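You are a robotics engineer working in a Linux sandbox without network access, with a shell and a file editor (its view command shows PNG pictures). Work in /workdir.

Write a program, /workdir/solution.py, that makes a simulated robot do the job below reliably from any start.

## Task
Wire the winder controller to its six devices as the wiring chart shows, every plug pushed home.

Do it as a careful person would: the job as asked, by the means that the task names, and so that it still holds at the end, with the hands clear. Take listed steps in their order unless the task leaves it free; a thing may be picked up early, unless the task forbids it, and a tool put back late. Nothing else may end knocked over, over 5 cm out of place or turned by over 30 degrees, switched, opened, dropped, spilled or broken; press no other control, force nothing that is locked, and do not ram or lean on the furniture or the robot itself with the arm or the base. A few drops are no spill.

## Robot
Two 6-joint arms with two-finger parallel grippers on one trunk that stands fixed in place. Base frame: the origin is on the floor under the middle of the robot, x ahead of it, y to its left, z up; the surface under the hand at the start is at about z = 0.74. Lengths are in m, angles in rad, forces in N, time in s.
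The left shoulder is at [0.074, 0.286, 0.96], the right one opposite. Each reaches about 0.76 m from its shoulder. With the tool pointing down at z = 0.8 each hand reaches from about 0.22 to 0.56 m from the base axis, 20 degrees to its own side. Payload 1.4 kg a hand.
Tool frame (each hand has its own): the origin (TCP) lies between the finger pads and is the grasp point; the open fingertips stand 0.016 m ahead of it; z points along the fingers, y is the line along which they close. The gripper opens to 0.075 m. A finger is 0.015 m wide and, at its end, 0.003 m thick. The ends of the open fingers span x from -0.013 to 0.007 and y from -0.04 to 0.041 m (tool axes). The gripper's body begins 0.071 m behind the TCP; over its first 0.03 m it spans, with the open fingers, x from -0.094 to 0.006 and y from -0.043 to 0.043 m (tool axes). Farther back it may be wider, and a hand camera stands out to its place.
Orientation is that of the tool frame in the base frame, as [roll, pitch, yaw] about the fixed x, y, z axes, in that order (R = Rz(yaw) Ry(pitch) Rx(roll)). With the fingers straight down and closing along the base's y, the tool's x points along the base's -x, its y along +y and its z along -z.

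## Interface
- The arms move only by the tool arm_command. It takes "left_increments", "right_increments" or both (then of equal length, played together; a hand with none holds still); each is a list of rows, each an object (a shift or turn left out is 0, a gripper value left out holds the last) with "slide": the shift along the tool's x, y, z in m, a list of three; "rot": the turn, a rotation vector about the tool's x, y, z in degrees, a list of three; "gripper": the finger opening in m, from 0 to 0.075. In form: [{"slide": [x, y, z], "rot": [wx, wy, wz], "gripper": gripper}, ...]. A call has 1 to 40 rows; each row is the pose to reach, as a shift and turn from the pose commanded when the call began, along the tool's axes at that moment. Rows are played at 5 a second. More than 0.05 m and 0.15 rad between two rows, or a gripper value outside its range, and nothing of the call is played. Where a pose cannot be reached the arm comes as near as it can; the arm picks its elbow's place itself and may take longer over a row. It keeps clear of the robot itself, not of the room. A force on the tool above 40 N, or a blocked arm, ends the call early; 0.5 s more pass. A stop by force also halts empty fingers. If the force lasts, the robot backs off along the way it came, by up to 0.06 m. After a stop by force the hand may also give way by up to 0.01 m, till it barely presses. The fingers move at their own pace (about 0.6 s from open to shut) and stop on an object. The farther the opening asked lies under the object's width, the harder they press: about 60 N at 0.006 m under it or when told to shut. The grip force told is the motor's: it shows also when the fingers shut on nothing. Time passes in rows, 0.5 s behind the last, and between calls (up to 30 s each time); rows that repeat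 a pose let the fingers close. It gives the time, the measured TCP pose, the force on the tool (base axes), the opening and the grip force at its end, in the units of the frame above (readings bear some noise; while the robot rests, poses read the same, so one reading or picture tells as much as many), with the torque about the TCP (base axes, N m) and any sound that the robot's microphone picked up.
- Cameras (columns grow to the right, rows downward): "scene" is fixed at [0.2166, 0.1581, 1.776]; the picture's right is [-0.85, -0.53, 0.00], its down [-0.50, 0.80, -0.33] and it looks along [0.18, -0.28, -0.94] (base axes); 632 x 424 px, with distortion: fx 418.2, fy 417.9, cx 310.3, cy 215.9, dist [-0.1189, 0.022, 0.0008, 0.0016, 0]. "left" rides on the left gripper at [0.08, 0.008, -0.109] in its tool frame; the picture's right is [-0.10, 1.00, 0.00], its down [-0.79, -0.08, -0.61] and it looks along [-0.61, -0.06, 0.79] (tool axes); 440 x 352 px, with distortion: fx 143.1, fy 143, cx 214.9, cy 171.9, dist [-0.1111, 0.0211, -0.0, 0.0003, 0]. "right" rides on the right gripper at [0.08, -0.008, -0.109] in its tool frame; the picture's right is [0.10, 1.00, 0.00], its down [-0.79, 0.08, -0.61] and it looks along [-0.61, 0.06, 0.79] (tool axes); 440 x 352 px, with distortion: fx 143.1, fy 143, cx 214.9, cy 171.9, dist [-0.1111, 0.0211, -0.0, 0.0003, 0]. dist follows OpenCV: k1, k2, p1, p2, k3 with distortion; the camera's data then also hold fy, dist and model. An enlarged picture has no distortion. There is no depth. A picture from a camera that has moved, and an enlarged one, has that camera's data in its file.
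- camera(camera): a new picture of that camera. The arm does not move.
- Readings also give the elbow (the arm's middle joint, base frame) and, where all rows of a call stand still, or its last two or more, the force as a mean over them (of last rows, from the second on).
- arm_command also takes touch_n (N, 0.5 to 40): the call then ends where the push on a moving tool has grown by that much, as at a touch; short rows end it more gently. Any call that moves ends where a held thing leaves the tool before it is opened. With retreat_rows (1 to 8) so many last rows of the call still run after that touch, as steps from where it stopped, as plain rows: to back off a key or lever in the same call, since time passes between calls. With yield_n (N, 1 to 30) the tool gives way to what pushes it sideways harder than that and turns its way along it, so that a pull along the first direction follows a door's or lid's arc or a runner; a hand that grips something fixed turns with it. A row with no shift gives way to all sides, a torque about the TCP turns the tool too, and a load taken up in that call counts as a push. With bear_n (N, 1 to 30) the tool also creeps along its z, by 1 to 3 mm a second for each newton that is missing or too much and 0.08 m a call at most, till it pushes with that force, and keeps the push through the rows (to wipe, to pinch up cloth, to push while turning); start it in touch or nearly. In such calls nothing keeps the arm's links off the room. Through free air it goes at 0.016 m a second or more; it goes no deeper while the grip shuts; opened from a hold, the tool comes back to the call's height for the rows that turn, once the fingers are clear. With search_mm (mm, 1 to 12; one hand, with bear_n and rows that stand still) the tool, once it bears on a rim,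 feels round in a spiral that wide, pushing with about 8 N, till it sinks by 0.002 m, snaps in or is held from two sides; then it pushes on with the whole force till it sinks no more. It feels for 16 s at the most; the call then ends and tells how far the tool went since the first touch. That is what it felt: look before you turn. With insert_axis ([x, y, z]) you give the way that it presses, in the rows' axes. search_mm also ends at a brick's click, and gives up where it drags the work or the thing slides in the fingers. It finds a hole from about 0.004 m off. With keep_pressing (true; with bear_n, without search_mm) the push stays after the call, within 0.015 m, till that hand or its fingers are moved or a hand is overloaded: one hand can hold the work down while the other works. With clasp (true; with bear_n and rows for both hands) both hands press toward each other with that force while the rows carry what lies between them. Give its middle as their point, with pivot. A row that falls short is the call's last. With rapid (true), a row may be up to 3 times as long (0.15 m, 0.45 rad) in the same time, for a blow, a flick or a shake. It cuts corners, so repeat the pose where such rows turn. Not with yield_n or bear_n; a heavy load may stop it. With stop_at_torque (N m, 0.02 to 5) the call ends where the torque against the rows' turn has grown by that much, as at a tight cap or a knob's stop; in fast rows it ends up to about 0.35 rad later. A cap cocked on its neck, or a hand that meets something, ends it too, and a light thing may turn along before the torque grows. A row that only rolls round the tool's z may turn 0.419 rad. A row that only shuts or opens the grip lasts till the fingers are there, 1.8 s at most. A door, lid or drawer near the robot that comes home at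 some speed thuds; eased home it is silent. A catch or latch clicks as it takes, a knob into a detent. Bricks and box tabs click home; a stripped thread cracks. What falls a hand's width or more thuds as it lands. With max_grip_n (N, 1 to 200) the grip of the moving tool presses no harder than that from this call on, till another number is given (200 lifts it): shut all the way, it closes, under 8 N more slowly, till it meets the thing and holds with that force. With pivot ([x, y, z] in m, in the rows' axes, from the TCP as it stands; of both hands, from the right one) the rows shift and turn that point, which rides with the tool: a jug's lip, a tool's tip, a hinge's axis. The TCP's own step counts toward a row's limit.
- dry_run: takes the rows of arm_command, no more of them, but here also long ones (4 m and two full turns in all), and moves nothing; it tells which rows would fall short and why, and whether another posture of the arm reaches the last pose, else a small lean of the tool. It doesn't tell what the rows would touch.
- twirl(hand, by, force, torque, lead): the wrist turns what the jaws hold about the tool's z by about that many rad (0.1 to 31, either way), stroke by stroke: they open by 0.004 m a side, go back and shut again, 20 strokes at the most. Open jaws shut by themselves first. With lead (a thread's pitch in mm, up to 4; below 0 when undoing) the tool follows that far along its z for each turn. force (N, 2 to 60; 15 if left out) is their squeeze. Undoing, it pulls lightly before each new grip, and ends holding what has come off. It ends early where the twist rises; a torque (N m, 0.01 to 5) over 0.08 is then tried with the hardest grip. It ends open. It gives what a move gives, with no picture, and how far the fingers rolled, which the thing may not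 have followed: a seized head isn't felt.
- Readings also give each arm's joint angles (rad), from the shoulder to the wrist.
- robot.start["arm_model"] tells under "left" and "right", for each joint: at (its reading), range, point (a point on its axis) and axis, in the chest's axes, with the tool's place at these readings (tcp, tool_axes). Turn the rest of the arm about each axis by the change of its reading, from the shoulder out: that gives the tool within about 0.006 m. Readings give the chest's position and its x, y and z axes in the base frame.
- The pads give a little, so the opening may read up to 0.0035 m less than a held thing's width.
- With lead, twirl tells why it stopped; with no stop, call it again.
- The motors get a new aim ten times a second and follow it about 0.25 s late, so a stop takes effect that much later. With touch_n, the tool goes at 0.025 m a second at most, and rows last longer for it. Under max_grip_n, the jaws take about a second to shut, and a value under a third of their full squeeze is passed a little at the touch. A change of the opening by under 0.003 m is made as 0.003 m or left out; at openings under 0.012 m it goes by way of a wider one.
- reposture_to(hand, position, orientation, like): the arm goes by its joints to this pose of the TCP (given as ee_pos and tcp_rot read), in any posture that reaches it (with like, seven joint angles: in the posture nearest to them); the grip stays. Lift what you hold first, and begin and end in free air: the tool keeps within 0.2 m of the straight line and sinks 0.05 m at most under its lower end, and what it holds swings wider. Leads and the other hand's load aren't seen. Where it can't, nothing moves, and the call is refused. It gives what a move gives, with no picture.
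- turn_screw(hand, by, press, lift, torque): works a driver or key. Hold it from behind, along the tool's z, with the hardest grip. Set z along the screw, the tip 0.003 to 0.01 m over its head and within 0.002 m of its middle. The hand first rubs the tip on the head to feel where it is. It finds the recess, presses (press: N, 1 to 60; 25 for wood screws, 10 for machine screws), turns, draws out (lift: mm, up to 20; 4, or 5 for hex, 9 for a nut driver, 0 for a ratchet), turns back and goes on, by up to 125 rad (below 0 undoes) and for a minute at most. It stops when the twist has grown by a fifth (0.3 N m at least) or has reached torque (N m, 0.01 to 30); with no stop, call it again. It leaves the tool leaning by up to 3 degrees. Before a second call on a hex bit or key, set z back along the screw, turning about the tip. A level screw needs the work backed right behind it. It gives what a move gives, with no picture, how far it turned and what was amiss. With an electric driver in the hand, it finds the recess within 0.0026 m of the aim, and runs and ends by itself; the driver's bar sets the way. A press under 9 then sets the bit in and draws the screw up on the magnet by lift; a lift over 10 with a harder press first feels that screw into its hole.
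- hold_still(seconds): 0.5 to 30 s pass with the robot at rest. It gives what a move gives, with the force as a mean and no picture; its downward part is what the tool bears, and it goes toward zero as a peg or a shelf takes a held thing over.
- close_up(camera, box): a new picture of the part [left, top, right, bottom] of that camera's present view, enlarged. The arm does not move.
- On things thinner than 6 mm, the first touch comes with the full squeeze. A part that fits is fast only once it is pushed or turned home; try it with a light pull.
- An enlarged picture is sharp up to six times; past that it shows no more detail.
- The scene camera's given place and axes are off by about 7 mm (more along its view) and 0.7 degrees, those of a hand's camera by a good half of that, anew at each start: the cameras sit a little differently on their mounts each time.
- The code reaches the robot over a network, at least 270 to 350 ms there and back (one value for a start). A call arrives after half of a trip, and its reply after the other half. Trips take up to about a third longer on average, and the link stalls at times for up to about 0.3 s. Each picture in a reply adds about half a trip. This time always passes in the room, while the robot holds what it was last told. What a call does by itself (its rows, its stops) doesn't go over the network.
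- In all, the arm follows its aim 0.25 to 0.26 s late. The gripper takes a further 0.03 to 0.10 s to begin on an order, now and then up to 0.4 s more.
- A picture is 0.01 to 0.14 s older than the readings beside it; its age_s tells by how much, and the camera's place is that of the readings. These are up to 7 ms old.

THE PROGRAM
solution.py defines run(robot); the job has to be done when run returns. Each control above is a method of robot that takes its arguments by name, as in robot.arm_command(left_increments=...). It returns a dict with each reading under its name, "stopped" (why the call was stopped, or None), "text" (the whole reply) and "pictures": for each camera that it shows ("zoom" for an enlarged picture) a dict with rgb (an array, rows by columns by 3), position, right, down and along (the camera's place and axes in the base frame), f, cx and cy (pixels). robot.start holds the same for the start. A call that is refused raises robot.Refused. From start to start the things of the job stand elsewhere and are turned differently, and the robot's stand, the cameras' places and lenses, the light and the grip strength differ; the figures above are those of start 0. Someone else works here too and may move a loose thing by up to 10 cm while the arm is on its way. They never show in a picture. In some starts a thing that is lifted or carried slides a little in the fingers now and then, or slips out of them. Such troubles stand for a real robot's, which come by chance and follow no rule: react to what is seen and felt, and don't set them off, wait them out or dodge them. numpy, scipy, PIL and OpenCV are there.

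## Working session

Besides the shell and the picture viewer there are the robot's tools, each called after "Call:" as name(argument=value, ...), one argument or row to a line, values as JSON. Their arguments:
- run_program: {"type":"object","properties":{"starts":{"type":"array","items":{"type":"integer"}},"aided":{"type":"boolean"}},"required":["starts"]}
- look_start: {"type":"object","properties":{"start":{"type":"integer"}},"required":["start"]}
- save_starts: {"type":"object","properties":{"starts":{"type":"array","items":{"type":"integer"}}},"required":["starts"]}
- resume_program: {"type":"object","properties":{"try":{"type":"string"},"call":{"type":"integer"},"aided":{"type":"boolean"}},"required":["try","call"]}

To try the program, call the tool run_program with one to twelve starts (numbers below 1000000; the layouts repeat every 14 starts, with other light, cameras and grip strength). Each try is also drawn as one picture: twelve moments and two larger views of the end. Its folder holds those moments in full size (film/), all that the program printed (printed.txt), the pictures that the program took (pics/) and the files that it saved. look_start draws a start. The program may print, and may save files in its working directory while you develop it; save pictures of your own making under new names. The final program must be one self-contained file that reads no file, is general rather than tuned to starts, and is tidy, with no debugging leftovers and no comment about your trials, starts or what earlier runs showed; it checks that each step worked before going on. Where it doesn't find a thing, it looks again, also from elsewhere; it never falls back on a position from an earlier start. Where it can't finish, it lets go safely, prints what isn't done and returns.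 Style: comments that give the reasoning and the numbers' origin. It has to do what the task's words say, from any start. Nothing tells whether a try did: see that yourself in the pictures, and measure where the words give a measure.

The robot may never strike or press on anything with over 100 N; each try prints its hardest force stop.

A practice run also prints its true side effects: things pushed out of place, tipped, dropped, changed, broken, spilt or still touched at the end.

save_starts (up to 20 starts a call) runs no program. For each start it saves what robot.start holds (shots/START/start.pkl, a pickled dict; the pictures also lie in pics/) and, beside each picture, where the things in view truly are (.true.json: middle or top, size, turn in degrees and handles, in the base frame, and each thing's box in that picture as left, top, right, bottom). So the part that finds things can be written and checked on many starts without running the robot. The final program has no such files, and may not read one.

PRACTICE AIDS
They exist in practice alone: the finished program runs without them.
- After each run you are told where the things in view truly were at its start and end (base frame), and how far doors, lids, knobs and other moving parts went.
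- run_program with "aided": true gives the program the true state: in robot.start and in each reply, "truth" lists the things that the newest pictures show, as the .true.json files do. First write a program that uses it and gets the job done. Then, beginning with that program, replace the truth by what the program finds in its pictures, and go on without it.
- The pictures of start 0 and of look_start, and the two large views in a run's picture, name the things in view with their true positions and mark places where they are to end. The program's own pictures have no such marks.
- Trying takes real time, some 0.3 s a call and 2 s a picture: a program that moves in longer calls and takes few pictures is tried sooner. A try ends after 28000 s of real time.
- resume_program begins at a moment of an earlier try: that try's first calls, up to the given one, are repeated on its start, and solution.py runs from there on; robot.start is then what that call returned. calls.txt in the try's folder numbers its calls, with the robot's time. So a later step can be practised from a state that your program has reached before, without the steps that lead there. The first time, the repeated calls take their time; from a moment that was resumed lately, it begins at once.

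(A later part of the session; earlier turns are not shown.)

```bash
cd /workdir; cat src/10_base.py src/20_arm.py
```

```text
import functools
import itertools
import sys, traceback  # dbg
import math
from collections import Counter, namedtuple

import cv2
import numpy as np
from scipy.ndimage import map_coordinates
from scipy.optimize import linear_sum_assignment
from scipy.sparse.csgraph import dijkstra, minimum_spanning_tree
from scipy.spatial.distance import cdist
from scipy.spatial.transform import Rotation

rad = math.radians
AHEAD, ACROSS, UP = np.eye(3)

# ---- Sizes of the parts (m), measured in enlarged pictures -------------------------------
BENCH_Z = 0.74
SOCKET_Z = 0.782                                   # all sockets are level, 42 mm over the bench
# The three rows of sockets: how many, how far apart, and the radius of the ring printed round each.
ROW_COUNT = {"controller": 6, "left": 3, "right": 3}
ROW_PITCH = {"controller": 0.06, "left": 0.09, "right": 0.09}
RING_RADIUS = {"controller": 0.0132, "left": 0.0177, "right": 0.0177}
# A plug along its axis, from its middle: cone, coloured barrel, nut, pin.
TAIL, BARREL_REAR, BARREL_FRONT, NUT_FRONT, PIN_TIP = -0.028, -0.018, 0.008, 0.016, 0.028
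CORD_RADIUS, CONE_RADII, BARREL_RADIUS, NUT_RADIUS, PIN_RADIUS = 0.0022, (0.0035, 0.006), 0.008, 0.0087, 0.0049
LEAD_SPAN = 0.466                                  # between the middles of a taut lead's plugs
LYING_Z = BENCH_Z + 0.0083                         # axis of a plug that lies on its nut's flat
# Sections of a finger in the tool frame: z, front x, rear x, thickness.
FINGER = np.array([[16, -6, 4, 3], [4, -15, 6, 5], [-10, -28, 7, 9], [-35, -51, 7, 25], [-50, -80, 7, 33],
                   [-62, -94, 7, 38]]) / 1000
APEX_SPREAD = 0.0034                               # the fingers' apexes are this much farther apart than the opening
FULL_OPEN = 0.075


class Trouble(Exception):
    """A step did not work; the message says which."""


# ---- Geometry: these work on single vectors and 4 x 4 poses, and on arrays of them -----------
def norm(v):
    return np.linalg.norm(v, axis=-1)


def unit(v):
    return v / norm(v)[..., None]


def dot(a, b):
    return (a * b).sum(-1)


def apply(rotation, v):
    return (rotation @ np.asarray(v)[..., None])[..., 0]


def turn(axis, angle=1.0):
    """Rotation matrix for a turn about the axis by its length times the angle."""
    vector = np.asarray(angle, float)[..., None] * axis
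    return Rotation.from_rotvec(vector.reshape(-1, 3)).as_matrix().reshape(*vector.shape, 3)


def turn_vector(matrix):
    return Rotation.from_matrix(matrix).as_rotvec()


def wrap(angle):
    return (angle + math.pi) % (2 * math.pi) - math.pi


def level(heading):
    return np.stack([np.cos(heading), np.sin(heading), np.zeros_like(heading)], -1)


def flat(v):
    return v * [1, 1, 0]


def heading_of(v):
    return np.arctan2(v[..., 1], v[..., 0])


def angle_about(axis, a, b):
    """The turn about the axis that brings a in line with b."""
    return np.arctan2(dot(axis, np.cross(a, b)), dot(a, b) - dot(a, axis) * dot(b, axis))


def pose(rotation, position):
    t = np.zeros(np.broadcast_shapes(np.shape(rotation)[:-2], np.shape(position)[:-1]) + (4, 4))
    t[..., :3, :3], t[..., :3, 3], t[..., 3, 3] = rotation, position, 1
    return t


def inverse(t):
    back = np.swapaxes(t[..., :3, :3], -1, -2)
    return pose(back, -apply(back, t[..., :3, 3]))


def carry(t, points):
    return apply(t[..., :3, :3], points) + t[..., :3, 3]


def shifted(t, shift):
    return pose(t[..., :3, :3], t[..., :3, 3] + shift)


def between(a, b, share):
    rotation = turn(turn_vector(b[:3, :3] @ a[:3, :3].T), share) @ a[:3, :3]
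    return pose(rotation, a[:3, 3] + np.multiply.outer(share, b[:3, 3] - a[:3, 3]))


def gap(a, b):
    """Distance and angle between two poses."""
    return norm(a[:3, 3] - b[:3, 3]), norm(turn_vector(a[:3, :3] @ b[:3, :3].T))


def frame(middle, axis):
    """The frame of a plug or socket: x along its axis, y level."""
    across = unit(np.cross(UP, axis))
    return pose(np.stack([axis, across, np.cross(axis, across)], -1), middle)


def tool_axes(heading, tilt):
    """Fingers down and tilted forward along the heading, the camera behind them."""
    return turn(UP, heading) @ turn(ACROSS, math.pi - np.asarray(tilt))


def fit_numbers(misfits, numbers, rounds=8):
    """Gauss-Newton on misfits that are 1 at their usual size; those beyond 2 count less and less."""
    for k in range(rounds):
        now = misfits(numbers)
        slopes = np.column_stack([misfits(numbers + 1e-6 * change) - now for change in np.eye(len(numbers))]) / 1e-6
        weight = (1 + (now / 2) ** 2) ** (-0.5 if k else 0.0)
        numbers = numbers - np.linalg.solve((slopes.T * weight) @ slopes + np.eye(len(numbers)), (slopes.T * weight) @ now)
    return numbers


class Chain:
    """An arm's kinematics: a base turn, three parallel pitch joints and two wrist joints that cross."""
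    JOINTS = [0, 1, 3, 4, 5, 6]                    # the third of the seven readings is a dummy

    def __init__(self, start, side):
        model = start["arm_model"][side]
        chest = pose(np.array(start["chest axes"]).T, start["chest position"])
        self.zero, self.limits, point, axis = (np.array(model[key])[self.JOINTS]
                                               for key in ("at", "range", "point", "axis"))
        self.point, self.axis = carry(chest, point), unit(apply(chest[:3, :3], axis))
        self.tool = chest @ pose(Rotation.from_matrix(np.array(model["tool_axes"]).T).as_matrix(), model["tcp"])
        self.wrist = self.point[4] + self.axis[4] * dot(self.point[5] - self.point[4], self.axis[4])
        self.wrist_in_tool = carry(inverse(self.tool), self.wrist)

    def forward(self, joints):
        rotations = turn(self.axis, joints - self.zero)
        links = pose(rotations, self.point - apply(rotations, self.point))
        tool = self.tool
        for k in range(5, -1, -1):
            tool = links[..., k, :, :] @ tool
        return tool

    def levers(self, joints):
        """How far (m) the hand's weight, 0.1 m up the gripper, hangs out from each joint's axis."""
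        heights = carry(self.forward(joints[..., None, :] + 1e-4 * np.eye(7, 6)), [-0.04, 0.0, -0.1])[..., 2]
        return (heights[..., :6] - heights[..., 6:]) / 1e-4

    def solve(self, tool):
        """Joint angles for a tool pose, and the elbow's bend (below 0: out of reach)."""
        axis, point, pitch = self.axis, self.point, self.axis[1]
        wrist = carry(tool, self.wrist_in_tool)
        base = angle_about(axis[0], self.wrist - point[0], wrist - point[0])
        undo = turn(axis[0], -base)
        rest = undo @ tool[..., :3, :3] @ self.tool[:3, :3].T
        # The wrist's swing alone takes the last axis out of the arm's plane.
        swing = np.arcsin(np.clip(dot(pitch, rest @ axis[5]), -1, 1)) - math.asin(pitch @ axis[5])
        swing = swing * np.sign(np.linalg.det([pitch, axis[4], axis[5]]))
        swung = turn(axis[4], swing)
        total = angle_about(pitch, swung @ axis[5], rest @ axis[5])
        pitched = turn(pitch, total)
        spin = angle_about(axis[5], axis[4], np.swapaxes(pitched @ swung, -1, -2) @ rest @ axis[4])
        # Upper arm and forearm make a triangle with the line from the shoulder to the fourth joint.
        line = apply(undo, wrist - point[0]) + point[0] - pitched @ (self.wrist - point[3]) - point[1]
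        upper, fore = point[2] - point[1], point[3] - point[2]
        cosine = (dot(line, line) - upper @ upper - fore @ fore) / (2 * norm(upper) * norm(fore))
        bend = np.arccos(np.clip(cosine, -1, 1))
        elbow = bend - angle_about(pitch, upper, fore)
        shoulder = angle_about(pitch, upper + turn(pitch, elbow) @ fore, line)
        joints = self.zero + np.stack([base, shoulder, elbow, wrap(total - shoulder - elbow), swing, spin], -1)
        joints[..., 5] = wrap(joints[..., 5])
        return joints, np.where(cosine < 1, bend, 1 - cosine)


class View:
    """A picture, with the camera's pose (axes: right, down, along) in the base frame."""

    def __init__(self, picture):
        self.rgb = picture["rgb"].astype(np.float32)
        self.f = picture["f"]
        self.centre = np.array([picture["cx"], picture["cy"]])
        self.dist = np.array(picture.get("dist", np.zeros(5)), float)
        axes = np.column_stack([picture[key] for key in ("right", "down", "along")])
        self.camera = pose(Rotation.from_matrix(axes).as_matrix(), picture["position"])

    @property
    def eye(self):
        return self.camera[:3, 3]

    def project(self, points):
        local = (np.asarray(points) - self.eye) @ self.camera[:3, :3]
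        slope = local[..., :2] / np.maximum(local[..., 2:], 1e-3)
        square = (slope ** 2).sum(-1, keepdims=True)
        return self.centre + self.f * slope * (1 + self.dist[0] * square + self.dist[1] * square ** 2)

    def rays(self, pixels):
        """Lines of sight in the camera's own axes (for enlarged pictures, which have no distortion)."""
        slope = (np.asarray(pixels, float) - self.centre) / self.f
        return unit(np.concatenate([slope, np.ones_like(slope[..., :1])], -1))

    def on_level(self, pixels, height):
        rays = self.rays(pixels) @ self.camera[:3, :3].T
        return self.eye + rays * (height - self.eye[2]) / np.minimum(rays[..., 2:], -1e-3)

    def inside(self, pixels, margin=0):
        size = np.array(self.rgb.shape[1::-1])
        return ((pixels >= margin) & (pixels <= size - 1 - margin)).all(-1)

    def pixel_size(self, point):
        """Off the camera's axis things are drawn larger, by the cosine one way and by its square the other."""
        sight = point - self.eye
        return norm(sight) * np.abs(unit(sight) @ self.camera[:3, 2]) ** 1.5 / self.f


def sample(image, pixels):
    """Bilinear values of a grey or colour image."""
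    where = [pixels[..., 1], pixels[..., 0]]
    if image.ndim == 2:
        return map_coordinates(image, where, order=1, mode="nearest")
    return np.stack([sample(image[..., k], pixels) for k in range(image.shape[2])], -1)


# ---- The arms ----------------------------------------------------------------------------
# How far (rad) friction lets each motor trail its command, from slow strokes to and fro.
JOINT_LAG = np.array([0.004, 0.013, 0.010, 0.008, 0.008, 0.008])
# The joints' stiffness (N m a rad): the torque told in a push, over how far each then trails its command.
STIFFNESS = np.array([80, 80, 80, 15, 10, 10])
# How far a joint trails its motor, from pictures of the same pose; gravity takes up the play of the others.
GEAR_PLAY = np.array([0.0025, 0.0005, 0.0, 0.0, 0.0015, 0.001])
# What the readings miss, with its usual size and spread: each joint's offset (rad) and sag (rad per m of lever),
# then the turn (rad) and shift (m) of the shoulder's seat, and of the camera's.
USUAL_ERROR = np.r_[np.zeros(6), 0, 0.028, 0.025, 0.08, 0.08, 0, 0, -0.02, 0, np.zeros(9)]
ERROR_SPREAD = np.r_[0.01, 0.012, 0.02, 0.04, 0.04, 0.06, 1e-3, 0.015, 0.03, 0.035, 0.08, 1e-3,
                     0.007, 0.007, 1e-3, [0.005] * 3, [0.005] * 3, [0.004] * 3]


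def finger_sections(opening):
    """Corners of the fingers' sections in the tool frame: finger, section, corner, xyz."""
    return np.array([[[[x, side * (opening / 2 + y), z] for x in (front, rear) for y in (0, thick)]
                      for z, front, rear, thick in FINGER] for side in (1, -1)])


def finger_apexes(opening):
    """The corners of the two fingertips that the hand camera sees."""
    return np.array([[FINGER[0, 2], side * (opening + APEX_SPREAD) / 2, FINGER[0, 0]] for side in (1, -1)])


class Arm:
    """One arm. Poses given to it and by it are true ones: the readings with the calibration applied."""

    def __init__(self, robot, side):
        self.robot, self.side = robot, side
        self.sign = 1 if side == "left" else -1
        self.chain = Chain(robot.start, side)
        self.note(robot.start)
        self.take_error(USUAL_ERROR)
        self.lens = View(robot.start["pictures"][side])
        self.mount = inverse(self.reading) @ self.lens.camera
        self.command = self.reading.copy()         # rows count from the commanded pose, so it is tracked
        self.going = np.zeros(6)                   # which way each joint moved last, -1 to 1
        # Raised beside the trunk, the hand is out of the other's way.
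        self.rest = pose(tool_axes(self.sign * rad(30), 0.0), [0.25, self.sign * 0.46, 1.0])
        # Each call costs nearly a second, so rows (command, opening) wait till a reading or a picture is needed.
        self.waiting, self.aim = [], None
        self.parked, self.heard, self.hitch = False, "", None

    def take_error(self, error):
        self.error, self.offsets, self.sag = error, error[:6], error[6:12]
        shoulder = self.chain.point[0]
        self.base_error = pose(turn(error[12:15]), shoulder - turn(error[12:15]) @ shoulder + error[15:18])
        self.mount_error = pose(turn(error[18:21]), error[21:])

    def note(self, reply):
        side = self.side
        self.reply = reply
        self.reading = pose(Rotation.from_euler("xyz", reply[side + "_tcp_rot"]).as_matrix(), reply[side + "_ee_pos"])
        self.joints = np.array(reply[side + "_joint angles"])[Chain.JOINTS]
        self.force = np.array(reply[side + "_wrist_force"])
        self.width = reply[side + "_gripper_width"]

    def nudge(self, joints, change):
        """What a small change of the joint angles does to a pose in the base frame."""
        return self.chain.forward(joints + change) @ inverse(self.chain.forward(joints))

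    def corrected(self, stated, joints, going, levers):
        return self.base_error @ self.nudge(joints, self.offsets - GEAR_PLAY * going - self.sag * levers) @ stated

    @property
    def tool(self):
        return self.corrected(self.reading, self.joints, self.going, self.chain.levers(self.joints))

    @property
    def camera_in_tool(self):
        return self.mount @ self.mount_error

    def solve(self, tool):
        """The motors' angles for a true pose."""
        joints = self.chain.solve(inverse(self.base_error) @ tool)[0] - self.offsets
        return joints + self.sag * self.chain.levers(joints + self.sag * self.chain.levers(joints))

    def reached(self, joints):
        """The true pose for the motors' angles."""
        return self.base_error @ self.chain.forward(joints + self.offsets - self.sag * self.chain.levers(joints))

    def room(self, tool):
        """How far (rad) the tightest joint is from its limit at a true pose; below 0: no reach."""
        joints, bend = self.chain.solve(inverse(self.base_error) @ tool)
        low, high = self.chain.limits.T + self.offsets
        # An elbow that is nearly straight cannot push along the arm, so it counts as a limit too.
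        return np.minimum(np.minimum(joints - low, high - joints).min(-1), bend - 0.25)

    def winding(self, joints, point, force):
        """How far the motors must aim past these angles for a point of the tool to push with a force.

        A command that merely lies beyond the touch would tip the soft wrist by half a degree a newton.
        """
        places = carry(self.chain.forward(joints[..., None, :] + 1e-5 * np.eye(7, 6)), point)
        return dot(places[..., :6, :] - places[..., 6:, :], force[..., None, :]) / 1e-5 / STIFFNESS

    @property
    def end(self):
        """Where the hand will be once the waiting rows are played."""
        return self.reached(self.aim) if self.waiting else self.tool

    @property
    def last_command(self):
        return self.waiting[-1][0] if self.waiting else self.command

    def path(self, tools, step, by_joints=False):
        """The motors' angles, a row each, through true poses on straight lines or by the joints."""
        rows = []
        for start, goal in zip([self.end, *tools], tools):
            distance, angle = gap(start, goal)
            count = max(1, math.ceil(max(distance / step, angle / 0.125)))
            rows.append(np.linspace(self.solve(start), self.solve(goal), count + 1)[1:] if by_joints
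                        else self.solve(between(start, goal, np.arange(1, count + 1) / count)))
        return np.concatenate(rows)

    def add(self, path, opening=None, winding=0.0):
        """Adds a path to the waiting rows, leading each joint by its friction's lag and its play."""
        self.parked, self.aim = False, self.solve(self.end)
        for aim, more in zip(path, np.broadcast_to(winding, path.shape)):
            # A joint that is to move by 3 mrad or more must be led by the whole lag.
            self.going, self.aim = np.clip(self.going + (aim - self.aim) / 0.0015, -1, 1), aim
            command = self.chain.forward(np.clip(aim + self.going * (JOINT_LAG + GEAR_PLAY) + more, *self.chain.limits.T))
            distance, angle = gap(self.last_command, command)
            count = max(1, math.ceil(max(distance / 0.049, angle / 0.147)))       # a row may be 0.05 m and 0.15 rad
            self.waiting += [(row, opening) for row in between(self.last_command, command, np.arange(1, count + 1) / count)]

    def follow(self, tools, opening=None, step=0.03):
        self.add(self.path(tools, step), opening)

    def grip(self, opening):
        """A row that only works the fingers lasts till they are there."""
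        self.aim = self.solve(self.end)
        self.waiting.append((self.last_command, opening))

    def play(self):
        """Plays the waiting rows, 40 to a call; tells whether all of them were played."""
        waiting, self.waiting, self.heard = self.waiting, [], ""
        for first in range(0, len(waiting), 40):
            rows = []
            for command, opening in waiting[first:first + 40]:
                step = inverse(self.command) @ command
                rows.append({"slide": step[:3, 3].tolist(), "rot": np.degrees(turn_vector(step[:3, :3])).tolist(),
                             **({} if opening is None else {"gripper": opening})})
            self.note(self.robot.arm_command(**{self.side + "_increments": rows}))
            self.command = command
            self.heard += str(self.reply.get("heard", ""))
            self.hitch = self.reply["stopped"] or next((self.reply[key] for key in self.reply if "out of reach" in key), None)
            if self.hitch:                         # the robot's command is then where the hand has got to
                self.going, self.command = np.zeros(6), self.reading.copy()
                return False
        return True

    def arrive(self):
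        """Plays rows that are to end in free air."""
        if self.waiting and not self.play():
            raise Trouble(f"the {self.side} hand was stopped on its way: {self.hitch}")

    def take_bearings(self, share=1.0):
        """In free air the command is the reading plus the lag. Taking it so makes up for what the motors sag."""
        self.command = self.nudge(self.joints, share * self.going * JOINT_LAG) @ self.reading

    def look(self, point, zoom):
        """An enlarged picture round a point given in the base frame."""
        self.arrive()
        self.lens.camera = self.tool @ self.camera_in_tool
        size = np.array(self.lens.rgb.shape[1::-1], float)
        half = size / zoom / 2
        middle = np.clip(self.lens.project(point), half, size - half)
        reply = self.robot.close_up(camera=self.side, box=[float(v) for v in (*(middle - half), *(middle + half))])
        view = View(reply["pictures"]["zoom"])
        view.arm, view.width = self, self.width
        view.state = view.camera, self.joints, self.going, self.chain.levers(self.joints)
        self.place(view)
        # By the time of the picture the joints have settled, and have crept up by a quarter of their lag.
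        self.reading = view.state[0] @ inverse(self.mount)
        self.take_bearings(0.75)
        return view

    def place(self, view):
        """Gives a view of this arm the camera's and the tool's true poses, by the present calibration."""
        view.camera = self.corrected(*view.state) @ self.mount_error
        view.tool = view.camera @ inverse(self.camera_in_tool)

    def viewpoint(self, point, heading, slant, distance, most=60):
        """A tool pose that has the point in the part of the picture that the fingers leave free.

        The camera looks at it along the heading, slanted from the vertical. The free part reaches from
        19 degrees behind the fingers' direction to 33 ahead of it. Other headings and slants are tried in turn.
        """
        options = [(abs(swing) + abs(more) + abs(ahead - 12) / 2, swing, more, ahead)
                   for swing in range(-60, 61, 15) for more in (-10, 0, 10, 20) for ahead in (2, 12, 20) if abs(swing) <= most]
        for _, swing, more, ahead in sorted(options):
            way, angle = heading + rad(swing), slant + rad(more)
            eye = point + distance * (math.cos(angle) * UP - math.sin(angle) * level(way))
            axes = tool_axes(way, angle - rad(ahead))
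            tool = pose(axes, eye - axes @ self.mount[:3, 3])
            if self.room(tool) > 0.1 and tool[2, 3] > BENCH_Z + 0.125:
                return tool
        return None
```

```bash
cd /workdir; cat src/30_rings.py src/35_cell.py; 
```

```text
# ---- Sockets -----------------------------------------------------------------------------
CIRCLE = np.linspace(0, 2 * math.pi, 48, endpoint=False)


def ellipse_points(ellipse, scale):
    """Points round an OpenCV ellipse; scale may be an array, which adds a first axis."""
    middle, (a, b), angle = ellipse
    spokes = np.column_stack([a / 2 * np.cos(CIRCLE), b / 2 * np.sin(CIRCLE)]) @ turn(UP, rad(angle))[:2, :2].T
    return middle + np.multiply.outer(scale, spokes)


def ellipse_misfit(ellipse, points):
    middle, (a, b), angle = ellipse
    local = (points - middle) @ turn(UP, rad(angle))[:2, :2]
    return np.abs(np.hypot(local[:, 0] * 2 / a, local[:, 1] * 2 / b) - 1)


def ring_kind(grey, ellipse):
    """+1 for a controller's ring, -1 for a device's, else 0.

    The controller's is dark from 0.70 of its radius outward, on a light panel and round a dark hole.
    A device's is light from 0.52 of its radius outward, on a darker face and round a dark middle.
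    """
    hole, middle, inner, band, outer, rim, round_about = sample(
        grey, ellipse_points(ellipse, np.array([0.3, 0.43, 0.58, 0.76, 0.85, 1.09, 1.17])))
    if (np.mean(round_about > 1.4 * outer + 5) > 0.9 and np.mean(inner > 1.2 * outer + 5) > 0.85
            and np.median(hole) < 0.8 * np.median(inner)):
        return 1
    if (np.mean(band > 1.1 * rim + 5) > 0.8 and np.mean(band > 1.2 * middle + 5) > 0.9
            and np.median(inner) > 0.75 * np.median(band) and np.median(band) > 60):
        return -1
    return 0


def circle_pose(rays):
    """Middle and the two possible normals of the unit circle on whose cone the rays lie."""
    mean = unit(rays.mean(0))
    across = unit(np.cross(mean, ACROSS))
    axes = np.array([across, np.cross(mean, across), mean])
    local = rays @ axes.T
    size = local[:, 0].std()
    x, y = local[:, 0] / local[:, 2] / size, local[:, 1] / local[:, 2] / size
    a, b, c, d, e, f = np.linalg.svd(np.column_stack([x * x, x * y, y * y, x, y, np.ones_like(x)]))[2][-1]
    cone = np.array([[a, b / 2, d / 2 * size], [b / 2, c, e / 2 * size], [d / 2 * size, e / 2 * size, f * size ** 2]])
    (low, mid, high), vectors = np.linalg.eigh(cone * np.sign(a))
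    if not low < 0 < mid:
        return []
    along, wide = vectors[:, 0] * np.sign(vectors[2, 0]), vectors[:, 2]
    g, h = math.sqrt((high - mid) / (high - low)), math.sqrt((mid - low) / (high - low))
    return [((s * g * low * wide + h * high * along) @ axes / math.sqrt(-high * low), (s * g * wide + h * along) @ axes)
            for s in (1, -1)]


def find_rings(view):
    """Whole socket rings in a picture: (row, middle, inward normal), the last two in the camera's axes."""
    # The blue channel parts the white rings from the yellow device too.
    grey = cv2.GaussianBlur(view.rgb @ np.float32([0.2, 0.2, 0.6]), (0, 0), 0.7)
    found = []
    for threshold in range(25, 215, 12):
        for contour in cv2.findContours((grey > threshold).astype(np.uint8), cv2.RETR_LIST, cv2.CHAIN_APPROX_NONE)[0]:
            if 28 < len(contour) < 1000:
                ellipse = cv2.fitEllipse(contour)
                short, long = sorted(ellipse[1])
                if short > max(9, 0.35 * long) and \
                        ellipse_misfit(ellipse, contour[:, 0]).max() * short / 2 < 1 + 0.02 * short:
                    found.append((ring_kind(grey, ellipse), ellipse))
    rings, taken = [], []
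    # The light inside of a controller's ring looks like a device's ring, so the controller's come first.
    for kind, ellipse in sorted((item for item in found if item[0]), key=lambda item: -item[0]):
        if any(math.dist(ellipse[0], other) < min(ellipse[1]) / 2 for other in taken):
            continue
        taken.append(ellipse[0])
        for _ in range(2):
            spokes = ellipse_points(ellipse, np.linspace(0.84, 1.16, 33))
            slope = kind * np.gradient(sample(grey, spokes), axis=0)
            weight = np.maximum(slope - 0.5 * slope.max(0), 0)[..., None] + 1e-9
            edge = (spokes * weight).sum(0) / weight.sum(0)
            keep = np.ones(len(edge), bool)
            for _ in range(3):
                ellipse = cv2.fitEllipse(edge[keep].astype(np.float32))
                misfit = ellipse_misfit(ellipse, edge)
                keep = misfit < max(3 * np.median(misfit), 0.005)
        poses = circle_pose(view.rays(edge[keep]))
        if not poses or not view.inside(edge, 2).all():
            continue
        # Sockets are level, which settles the normal; where it points tells the row.
        middle, normal = min(poses, key=lambda item: abs(view.camera[2, :3] @ item[1]))
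        inward = view.camera[:3, :3] @ normal
        row = "controller" if inward[0] > 0.8 else "left" if inward[1] > 0.8 else "right" if inward[1] < -0.8 else None
        if row and (kind > 0) == (row == "controller") and abs(inward[2]) < 0.25:
            middle = middle * RING_RADIUS[row]
            if abs(carry(view.camera, middle)[2] - SOCKET_Z) < 0.045:
                rings.append((row, middle, normal))
    return rings


def find_apexes(views):
    """Lines of sight to the two fingertips, from pictures of them before different backgrounds."""
    view = views[0]
    light = np.max([cv2.GaussianBlur(other.rgb.max(2), (0, 0), 0.8) for other in views], 0)
    apexes = carry(view.tool, finger_apexes(view.width))
    millimetre = 0.001 / view.pixel_size(apexes[0])
    # The fingers are the dark things that come in from the picture's lower edge.
    finger, background = np.percentile(light, [5, 60])
    dark = cv2.morphologyEx((light < finger + 0.25 * (background - finger)).astype(np.uint8), cv2.MORPH_OPEN,
                            np.ones((3, 3)))
    labels = cv2.connectedComponents(dark)[1]
    rows, columns = np.nonzero(np.isin(labels, labels[-1]) & (dark > 0))
    pixels = []
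    for column, row in view.project(apexes):
        near = np.hypot(columns - column, rows - row) < 15 * millimetre
        if not near.any():
            return None
        end = near & (rows < rows[near].min() + 1.5 * millimetre)
        pixels.append([columns[end].mean(), rows[near].min() - 0.5])
    return view.rays(pixels)


class Cell:
    """The twelve sockets, fitted together with both arms' errors to all rings seen.

    A row of sockets is a straight level line, given by its middle's x and y and its inward heading, and by
    how much blur changes its rings' size.
    """

    def __init__(self, arms):
        self.arms = arms
        self.rows, self.views, self.apexes = {}, [], {}

    def row_frame(self, row):
        x, y, heading, _ = self.rows[row]
        return pose(turn(UP, heading), [x, y, SOCKET_Z])

    def sockets(self, row):
        """Socket frames (x inward) from left to right, as one faces them."""
        places = ((ROW_COUNT[row] - 1) / 2 - np.arange(ROW_COUNT[row])) * ROW_PITCH[row]
        return self.row_frame(row) @ pose(np.eye(3), np.outer(places, ACROSS))

    def add(self, view):
        """Takes in the rings of a view; tells the rows that it shows whole."""
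        view.rings, whole = find_rings(view), []
        for row, count in ROW_COUNT.items():
            rings = [ring for ring in view.rings if ring[0] == row]
            if len(rings) == count:
                whole.append(row)
                middle, normal = np.mean([ring[1:] for ring in rings], 0)
                self.rows.setdefault(row, [*carry(view.camera, middle)[:2], heading_of(view.camera[:3, :3] @ normal), 0])
        self.views.append(view)
        return whole

    def sightings(self, arm, partial):
        """(view, row, socket, middle, normal) for each ring whose socket is certain."""
        found = []
        for view in (view for view in self.views if view.arm is arm):
            for row in self.rows:
                sockets = self.sockets(row)
                rings = sorted((ring for ring in view.rings if ring[0] == row),
                               key=lambda ring: -carry(view.camera, ring[1]) @ sockets[0, :3, 1])
                for k, (_, middle, normal) in enumerate(rings):
                    distances = norm(sockets[:, :3, 3] - carry(view.camera, middle))
                    if len(rings) == len(sockets):
                        found.append((view, row, k, middle, normal))
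                    elif partial and distances.min() < 0.02:
                        found.append((view, row, distances.argmin(), middle, normal))
        return found

    def misfits(self, numbers, seen):
        """Takes the numbers on. The unit is a usual misfit: 0.5 mm across the line of sight, 2 mm along it, 2 degrees."""
        *errors, rows = np.split(numbers, len(USUAL_ERROR) * np.arange(1, len(self.arms) + 1))
        self.rows = dict(zip(self.rows, rows.reshape(-1, 4)))
        for arm, error in zip(self.arms, errors):
            arm.take_error(error)
        frames = {row: self.sockets(row) for row in self.rows}
        parts = [(error - USUAL_ERROR) / ERROR_SPREAD for error in errors]
        parts.append(np.array([row[3] for row in self.rows.values()]) / 0.01)
        for arm, (*state, rows, sockets, middles, normals) in seen.items():
            cameras = arm.corrected(*state) @ arm.mount_error
            local = inverse(cameras) @ [frames[row][k] for row, k in zip(rows, sockets)]
            miss, sight = local[:, :3, 3] - middles * [[1 + self.rows[row][3]] for row in rows], unit(middles)
            parts += [(miss - 0.75 * sight * dot(sight, miss)[:, None]) / 0.0005, np.cross(local[:, :3, 0], normals) / rad(2)]
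        for arm, (apexes, rays) in self.apexes.items():
            parts.append((unit(carry(inverse(arm.camera_in_tool), apexes)) - rays) / 0.001)
        return np.concatenate([part.ravel() for part in parts])

    def fit(self):
        """Whole rows first, as they need no calibration to be told apart; then all rings. Gives the rms misfit."""
        for partial in (False, True):
            seen = {arm: [np.array(column) for column in zip(*((*view.state, *rest) for view, *rest in found))]
                    for arm in self.arms if (found := self.sightings(arm, partial))}
            numbers = fit_numbers(lambda numbers: self.misfits(numbers, seen),
                                  np.concatenate([*(arm.error for arm in self.arms), *self.rows.values()]), 5)
            misfits = self.misfits(numbers, seen)
            for view in self.views:
                view.arm.place(view)
        return float(np.sqrt(np.mean(misfits ** 2)))
```

```bash
cd /workdir; cat src/40_plugs.py src/45_cords.py
```

```text
# ---- Plugs in pictures -------------------------------------------------------------------
# Hue and half its range, in degrees; the bench is green, at about 140.
HUES = {"red": (358, 13), "orange": (23, 11), "yellow": (49, 14), "blue": (213, 20), "purple": (272, 33)}
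COLOURS = [*HUES, "white"]
# The plug's radius along its axis, the cord included, for telling what it hides.
PROFILE = np.array([(-0.05, CORD_RADIUS + 0.001), (TAIL, CONE_RADII[0]), (BARREL_REAR - 1e-5, CONE_RADII[1]),
                    (BARREL_REAR, BARREL_RADIUS), (BARREL_FRONT, BARREL_RADIUS), (BARREL_FRONT + 1e-5, NUT_RADIUS),
                    (NUT_FRONT, NUT_RADIUS), (NUT_FRONT + 1e-5, PIN_RADIUS), (PIN_TIP, PIN_RADIUS)])


def colour_masks(rgb):
    """Which pixels have each lead's colour, and which the grey of metal or the bench's green."""
    hue, saturation, value = cv2.split(cv2.cvtColor(cv2.GaussianBlur(rgb, (0, 0), 0.8) / 255, cv2.COLOR_RGB2HSV))
    masks = {name: (np.abs((hue - middle + 180) % 360 - 180) < half) & (saturation > 0.3) & (value > 0.15)
             for name, (middle, half) in HUES.items()}
    masks["bench"] = (np.abs(hue - 140) < 30) & (saturation > 0.3)
    bench = np.median(value[masks["bench"]]) if masks["bench"].any() else 0.5
    masks["grey"] = (saturation < 0.3) & (value > 0.5 * bench)
    masks["white"] = (saturation < 0.22) & (value > 1.2 * bench)
    return masks


def hull_mask(view, solids, margin=0):
    """The pixels covered by convex solids, each given by its corners."""
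    mask = np.zeros(view.rgb.shape[:2], np.uint8)
    for corners in solids:
        if (carry(inverse(view.camera), corners)[:, 2] > 0.02).all():
            cv2.fillConvexPoly(mask, cv2.convexHull(np.round(view.project(corners)).astype(np.int32)), 1)
    return cv2.dilate(mask, np.ones((2 * margin + 1,) * 2)) > 0


def finger_mask(view, margin=2):
    sections = carry(view.tool, finger_sections(view.width))
    return hull_mask(view, np.concatenate([sections[:, 1:], sections[:, :-1]], 2).reshape(-1, 8, 3), margin)


def pick_pixels(view, mask, pixels, outside=False):
    rows, columns = (np.clip(np.round(pixels[..., k]).astype(int), 0, mask.shape[1 - k] - 1) for k in (1, 0))
    return np.where(view.inside(pixels), mask[rows, columns], outside)


def facing(plug, eye):
    """The plug's frame, rolled so that its z points toward the eye."""
    axis = plug[..., :3, 0]
    across = unit(np.cross(eye - plug[..., :3, 3], axis))
    return pose(np.stack([axis, across, np.cross(axis, across)], -1), plug[..., :3, 3])


def surface(along, radius, angles):
    """Points round the axis in a facing frame; angle 0 faces the eye."""
    along, radius, angles = np.broadcast_arrays(np.reshape(along, (-1, 1)), np.reshape(radius, (-1, 1)), angles)
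    return np.stack([along, radius * np.sin(angles), radius * np.cos(angles)], -1).reshape(-1, 3)


PROBES = {"barrel": surface([-0.015, -0.01, -0.005, 0, 0.005], BARREL_RADIUS, np.radians([-50, 0, 50])),
          "cone": surface([-0.031, -0.026, -0.022], [CORD_RADIUS, 0.004, 0.005], [0.0]),
          "nut": surface([0.0105, 0.014], NUT_RADIUS, np.radians([-45, 0, 45])),
          "pin": surface([0.02, 0.025], PIN_RADIUS, [0.0]),
          "beside": surface([-0.027, -0.014, -0.005, 0.004], [0.0095, 0.011, 0.011, 0.011], np.radians([-90, 90]))}


def plug_likeness(view, colour, plugs):
    """0 to 1 for each of the poses: a coloured barrel and cone, a grey nut and pin, and nothing like it beside."""
    frames, masks = facing(plugs, view.eye)[..., None, :, :], masks_of(view)
    pixels = {part: view.project(carry(frames, points)) for part, points in PROBES.items()}
    light = {part: sample(view.rgb[..., 1], pixels[part]) for part in pixels}
    score = 1.0
    for part, where in pixels.items():
        coloured = pick_pixels(view, masks[colour], where)
        if colour == "white" and part != "barrel":     # the nut is a duller white
            coloured &= light[part] > 0.83 * np.median(light["barrel"], -1, keepdims=True)
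        good = {"barrel": coloured, "cone": coloured, "beside": ~coloured}.get(
            part, pick_pixels(view, masks["grey"], where) & ~coloured)
        shown = ~pick_pixels(view, masks["fingers"], where, outside=True)
        # A hidden probe counts as half a hit.
        share = np.where(shown, good, 0.5).mean(-1)
        score = score * {"barrel": share ** 2, "cone": 0.5 + share / 2, "pin": 0.7 + 0.3 * share}.get(part, share)
    return score


def masks_of(view):
    if not hasattr(view, "masks"):
        view.masks = dict(colour_masks(view.rgb), fingers=finger_mask(view) if hasattr(view, "tool") else None)
    return view.masks


def find_plugs(view, colour, hidden):
    """Plugs of a colour that lie on the bench, as (likeness, frame); hidden masks the pixels of other things."""
    mask = cv2.morphologyEx((masks_of(view)[colour] & ~hidden).astype(np.uint8), cv2.MORPH_CLOSE, np.ones((3, 3)))
    depth = cv2.distanceTransform(mask, cv2.DIST_L2, 5)
    rows, columns = np.nonzero((depth > 2.5) & (depth == cv2.dilate(depth, np.ones((5, 5)))))
    places = view.on_level(np.column_stack([columns, rows]), LYING_Z)
    radii = depth[rows, columns] * view.pixel_size(places)
    found, tried = [], []
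    for k in np.argsort(-radii):
        # A barrel is 8 mm in radius, a cord 2; farther off than 0.55 m a plug is too small to judge.
        if (0.005 < radii[k] < 0.013 and norm(places[k] - view.eye) < 0.55
                and all(norm(places[k] - other) > 0.007 for other in tried)):
            tried.append(places[k])
            axes = level(np.radians(np.arange(0, 360, 7.5)))[:, None]
            plugs = frame(places[k] + axes * np.linspace(-0.006, 0.016, 12)[:, None], axes).reshape(-1, 4, 4)
            scores = plug_likeness(view, colour, plugs)
            best = plugs[scores > 0.97 * scores.max()] if scores.max() > 0.3 else []
            if len(best):
                found.append((scores.max(), frame(best[:, :3, 3].mean(0), unit(best[:, :3, 0].mean(0)))))
    plugs = []
    for score, plug in sorted(found, key=lambda item: -item[0]):
        if all(norm(plug[:3, 3] - other[:3, 3]) > 0.016 for _, other in plugs):
            plugs.append((score, plug))
    return plugs


def alike(plug, other):
    """Whether two sightings are of a plug that hasn't moved, within what a view from above can tell."""
    distance, angle = gap(plug, other)
    return distance < 0.015 and angle < rad(20)


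def plug_edges(plug, eye):
    """Points on the edges of a plug that the eye can see, and points just beyond them along those edges."""
    seen_from = facing(plug, eye)
    eye = carry(inverse(seen_from), eye)
    points, ahead = [], []
    for first, last, count in ((1, 2, 5), (3, 4, 12), (5, 6, 3), (7, 8, 4)):       # outlines of the four parts
        along, radius = np.linspace(PROFILE[first], PROFILE[last], count + 2).T
        slope = (radius[-1] - radius[0]) / (along[-1] - along[0])
        angle = math.acos(np.clip((radius[0] + slope * (eye[0] - along[0])) / eye[2], -1, 1))
        points.append(surface(along[1:-1], radius[1:-1], [-angle, angle]))
        ahead.append(surface(along[2:], radius[2:], [-angle, angle]))
    for along, radius in ((BARREL_REAR, BARREL_RADIUS), (BARREL_FRONT, BARREL_RADIUS if eye[0] < 0 else NUT_RADIUS),
                          (NUT_FRONT, NUT_RADIUS), (PIN_TIP - 0.0007, PIN_RADIUS - 0.0002)):
        points.append(surface(along, radius, CIRCLE))
        ahead.append(surface(along, radius, CIRCLE + 0.02))
    points, ahead = np.concatenate(points), np.concatenate(ahead)
    sight = points + unit(eye - points) * np.arange(0.001, 0.04, 0.001)[:, None, None]
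    seen = (norm(sight[..., 1:]) > np.interp(sight[..., 0], *PROFILE.T, right=0) - 0.0001).all(0)
    local = inverse(plug) @ seen_from
    return carry(local, points[seen]), carry(local, ahead[seen])


def fit_plug(view, plug, expected, spread):
    """Fits a plug's frame to the edges in a view; also gives the share of its edges that were found.

    It is drawn toward the expected frame, by the spread of the shift (x, y, z) and the turn (y, z) in that frame.
    """
    image = cv2.GaussianBlur(view.rgb, (0, 0), 0.7)
    millimetre = 0.001 / view.pixel_size(plug[:3, 3])

    def moved(numbers):
        return expected @ pose(turn(np.r_[0, numbers[3:]]), numbers[:3])

    start = inverse(expected) @ plug
    numbers, share = np.r_[start[:3, 3], -math.asin(start[2, 0]), heading_of(start[:3, 0])], 0.0
    for reach in (2.5, 2.0, 1.5, 1.0, 0.8, 0.8):   # mm to each side of where an edge should be
        points, ahead = plug_edges(moved(numbers), view.eye)
        pixels = view.project(carry(moved(numbers), points))
        normals = unit(view.project(carry(moved(numbers), ahead)) - pixels) @ [[0, 1], [-1, 0]]
        shown = ~pick_pixels(view, masks_of(view)["fingers"], pixels, outside=True)
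        if shown.sum() < 25:
            return plug, 0.0
        points, pixels, normals = points[shown], pixels[shown], normals[shown]
        steps = np.linspace(-1, 1, 41)[:, None] * max(reach * millimetre, 2.0)
        strength = norm(np.gradient(sample(image, pixels + steps[..., None] * normals), steps[:, 0], axis=0))
        # The strongest change of colour across the edge counts, a near one more than a far one.
        peak = (strength * (1 - 0.5 * (steps / steps[-1]) ** 2)).argmax(0)
        height = np.take_along_axis(strength, peak[None], 0)[0]
        weight = (np.abs(steps - steps[peak, 0]) < 2) * np.maximum(strength - 0.7 * height, 0) + 1e-9
        offsets = (steps * weight).sum(0) / weight.sum(0) / millimetre
        trust = np.clip(height / 8, 0, 1) * (peak % 40 > 0)
        slopes = np.column_stack([dot(view.project(carry(moved(numbers + 1e-5 * change), points)) - pixels, normals)
                                  for change in np.eye(5)]) / 1e-5 / millimetre
        step = np.zeros(5)
        for _ in range(6):
            # Neighbouring points err together, so each counts as less sure (0.6 mm) than it is.
            weight = trust / (1 + ((offsets - slopes @ step) / (0.35 * reach)) ** 2) / 0.6 ** 2
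            step = np.linalg.solve((slopes.T * weight) @ slopes + np.diag(spread ** -2.0),
                                   (slopes.T * weight) @ offsets - numbers / spread ** 2)
        numbers = numbers + step
        share = np.mean((np.abs(offsets - slopes @ step) < max(0.45, 0.7 / millimetre)) & (trust > 0.4))
    return moved(numbers), float(share)


def fit_lying(view, plug):
    # It may rest on a cord or a base plate, and the arm's calibration is good to about 2 mm.
    lying = frame(np.r_[plug[:2, 3], LYING_Z], level(heading_of(plug[:3, 0])))
    return fit_plug(view, plug, lying, np.array([0.02, 0.02, 0.002, 0.04, 0.5]))


def plug_solids(plug, margin=0.0005):
    """Corners of convex solids that cover a plug: pin, nut and barrel, cone and the start of the cord."""
    parts = ((NUT_FRONT, PIN_TIP, PIN_RADIUS), (BARREL_REAR, NUT_FRONT, NUT_RADIUS), (-0.04, BARREL_REAR, CONE_RADII[1]))
    return [carry(plug, surface([rear, front], radius + margin, CIRCLE[::3])) for rear, front, radius in parts]


def fit_socket(view, row, socket, *plugs):
    """A socket's frame shifted within its face onto the ring as seen past the plugs, and the correlation (up to 1)."""
    hidden = masks_of(view)["fingers"] | hull_mask(view, [part for plug in plugs for part in plug_solids(plug)], 1)
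    step, half, play = 0.0002, 100, 30             # a patch 40 mm across that may be shifted by 6 mm
    z, y = np.mgrid[-half - play:half + play + 1, -half - play:half + play + 1] * step
    radius = np.hypot(y, z)
    # The light parts: round the hole and outside the controller's dark ring, or the device's white ring.
    light = ((radius > 0.0056) & (radius < 0.0096) | (radius > RING_RADIUS[row]) if row == "controller"
             else (radius > 0.0094) & (radius < RING_RADIUS[row]))
    pattern = cv2.GaussianBlur(light.astype(np.float32), (0, 0), 2)
    y, z, radius = (grid[play:-play, play:-play] for grid in (y, z, radius))
    pixels = view.project(carry(socket, np.stack([0 * y, y, z], -1)))
    shown = (~pick_pixels(view, hidden, pixels, outside=True) & (radius < half * step)).astype(np.float32)
    if shown.mean() < 0.05:
        return socket, 0.0
    patch = np.log(sample(view.rgb @ np.float32([0.2, 0.2, 0.6]), pixels) + 25).astype(np.float32)
    scores = np.nan_to_num(cv2.matchTemplate(pattern, patch, cv2.TM_CCOEFF_NORMED, mask=shown), posinf=0)
    best = np.unravel_index(scores.argmax(), scores.shape)
    return socket @ pose(np.eye(3), [0, (play - best[1]) * step, (play - best[0]) * step]), float(scores.max())


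def standing_out(view, row, socket, colour):
    """How far a plug of that colour stands out of a socket; None if the view shows none there."""
    for _ in range(2):
        socket = fit_socket(view, row, socket, seat(socket), seat(socket) @ back_by(0.008))[0]
    plugs = seat(socket) @ back_by(np.arange(-0.003, 0.0131, 0.001))
    likeness = plug_likeness(view, colour, plugs)
    if likeness.max() < 0.25:
        return None
    # The hole keeps the plug on the socket's axis, so only its depth is free.
    plug = fit_plug(view, plugs[likeness > 0.97 * likeness.max()].mean(0), seat(socket), np.array([0.01, 0.0004, 0.0004, 0.02, 0.02]))[0]
    return -carry(inverse(seat(socket)), plug[:3, 3])[0]


# ---- Cords in pictures -------------------------------------------------------------------
# A cord is stiff and arches from a seated plug: the length along it, and its height over the bench there.
ARCH = (0.0, 0.09, 0.17, 0.24), (SOCKET_Z - BENCH_Z, 0.036, 0.016, CORD_RADIUS)
RAISED_Z = BENCH_Z + 0.008                         # the fingertips can get past a cord that is lower than this


def cord_labels(view, colour, hidden):
    """The connected patches of a colour, less specks and glints."""
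    mask = (masks_of(view)[colour] & ~hidden).astype(np.uint8)
    if colour in ("orange", "yellow"):             # red and orange blur into the green through these hues
        mask = cv2.morphologyEx(mask, cv2.MORPH_OPEN, np.ones((3, 3)))
    _, labels, sizes, _ = cv2.connectedComponentsWithStats(mask)
    return np.where(sizes[labels, cv2.CC_STAT_AREA] >= 20, labels, 0)


def cord_points(view, colour, hidden):
    """Points of a lead as if it lay flat on the bench, one to each 5 mm square."""
    points = view.on_level(np.argwhere(cord_labels(view, colour, hidden))[:, ::-1], BENCH_Z + CORD_RADIUS)
    _, square, count = np.unique(np.round(points / 0.005), axis=0, return_inverse=True, return_counts=True)
    return np.column_stack([np.bincount(square.ravel(), column, len(count)) / count for column in points.T])


def lengths_along(points, start):
    """How far along a cord each of its points is from the start; hidden stretches are bridged the shortest way."""
    distances = cdist(*[np.vstack([start, points])] * 2) + 1e-6
    links = np.where(distances < 0.014, distances, minimum_spanning_tree(distances).toarray())
    return dijkstra(links, directed=False, indices=0)[1:]


def raise_arches(points, eyes, seats):
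    """Moves a cord's points up their lines of sight to the height that the cord has so near its seated plugs."""
    for _ in range(3 if seats and len(points) else 0):
        height = BENCH_Z + np.interp(np.min([lengths_along(points, seat) for seat in seats], 0), *ARCH)
        points = points + (eyes - points) * ((height - points[:, 2]) / (eyes - points)[:, 2])[:, None]
    return points


def crossed(view, colour, plug, hidden):
    """Whether another cord runs over the plug: 12 mm2 of it show on the plug, and it goes on beside it."""
    inner, outer = (hull_mask(view, plug_solids(plug, margin)[:2]) for margin in (-0.002, 0.004))
    for other in COLOURS:
        if other != colour and masks_of(view)[other][inner].any():
            labels = cord_labels(view, other, hidden)
            on_plug = labels[inner & (labels > 0)]
            if np.isin(on_plug, labels[~outer]).sum() * view.pixel_size(plug[:3, 3]) ** 2 > 12e-6:
                return True
    return False


def straight_stretch(points, near):
    """A frame on the cord near a point, as if a plug lay there; None where the cord isn't plain and flat."""
    points = points[norm(flat(points - near)) < 0.018]
    if len(points) < 5 or points[:, 2].max() > RAISED_Z:
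        return None
    _, spread, axes = np.linalg.svd(flat(points - points.mean(0)) / math.sqrt(len(points)))
    return frame(flat(points.mean(0)) + LYING_Z * UP, axes[0]) if spread[0] > 0.008 and spread[1] < 0.0022 else None


def final_loop(first, second):
    """Where a cord will lie between two seats: a curve that leaves both along their axes, at the cord's length."""
    share = np.linspace(0, 1, 81)[:, None]
    for reach in np.arange(0.05, 0.4, 0.01):
        a, b, c, d = (carry(end, -back * AHEAD) for end, back in ((first, 0), (first, reach), (second, reach), (second, 0)))
        points = (1 - share) ** 3 * a + 3 * share * (1 - share) * ((1 - share) * b + share * c) + share ** 3 * d
        along = np.r_[0, norm(np.diff(points, axis=0)).cumsum()]
        if along[-1] > LEAD_SPAN - 0.01:
            break
    return flat(points) + np.outer(BENCH_Z + np.interp(np.minimum(along, along[-1] - along), *ARCH), UP)
```

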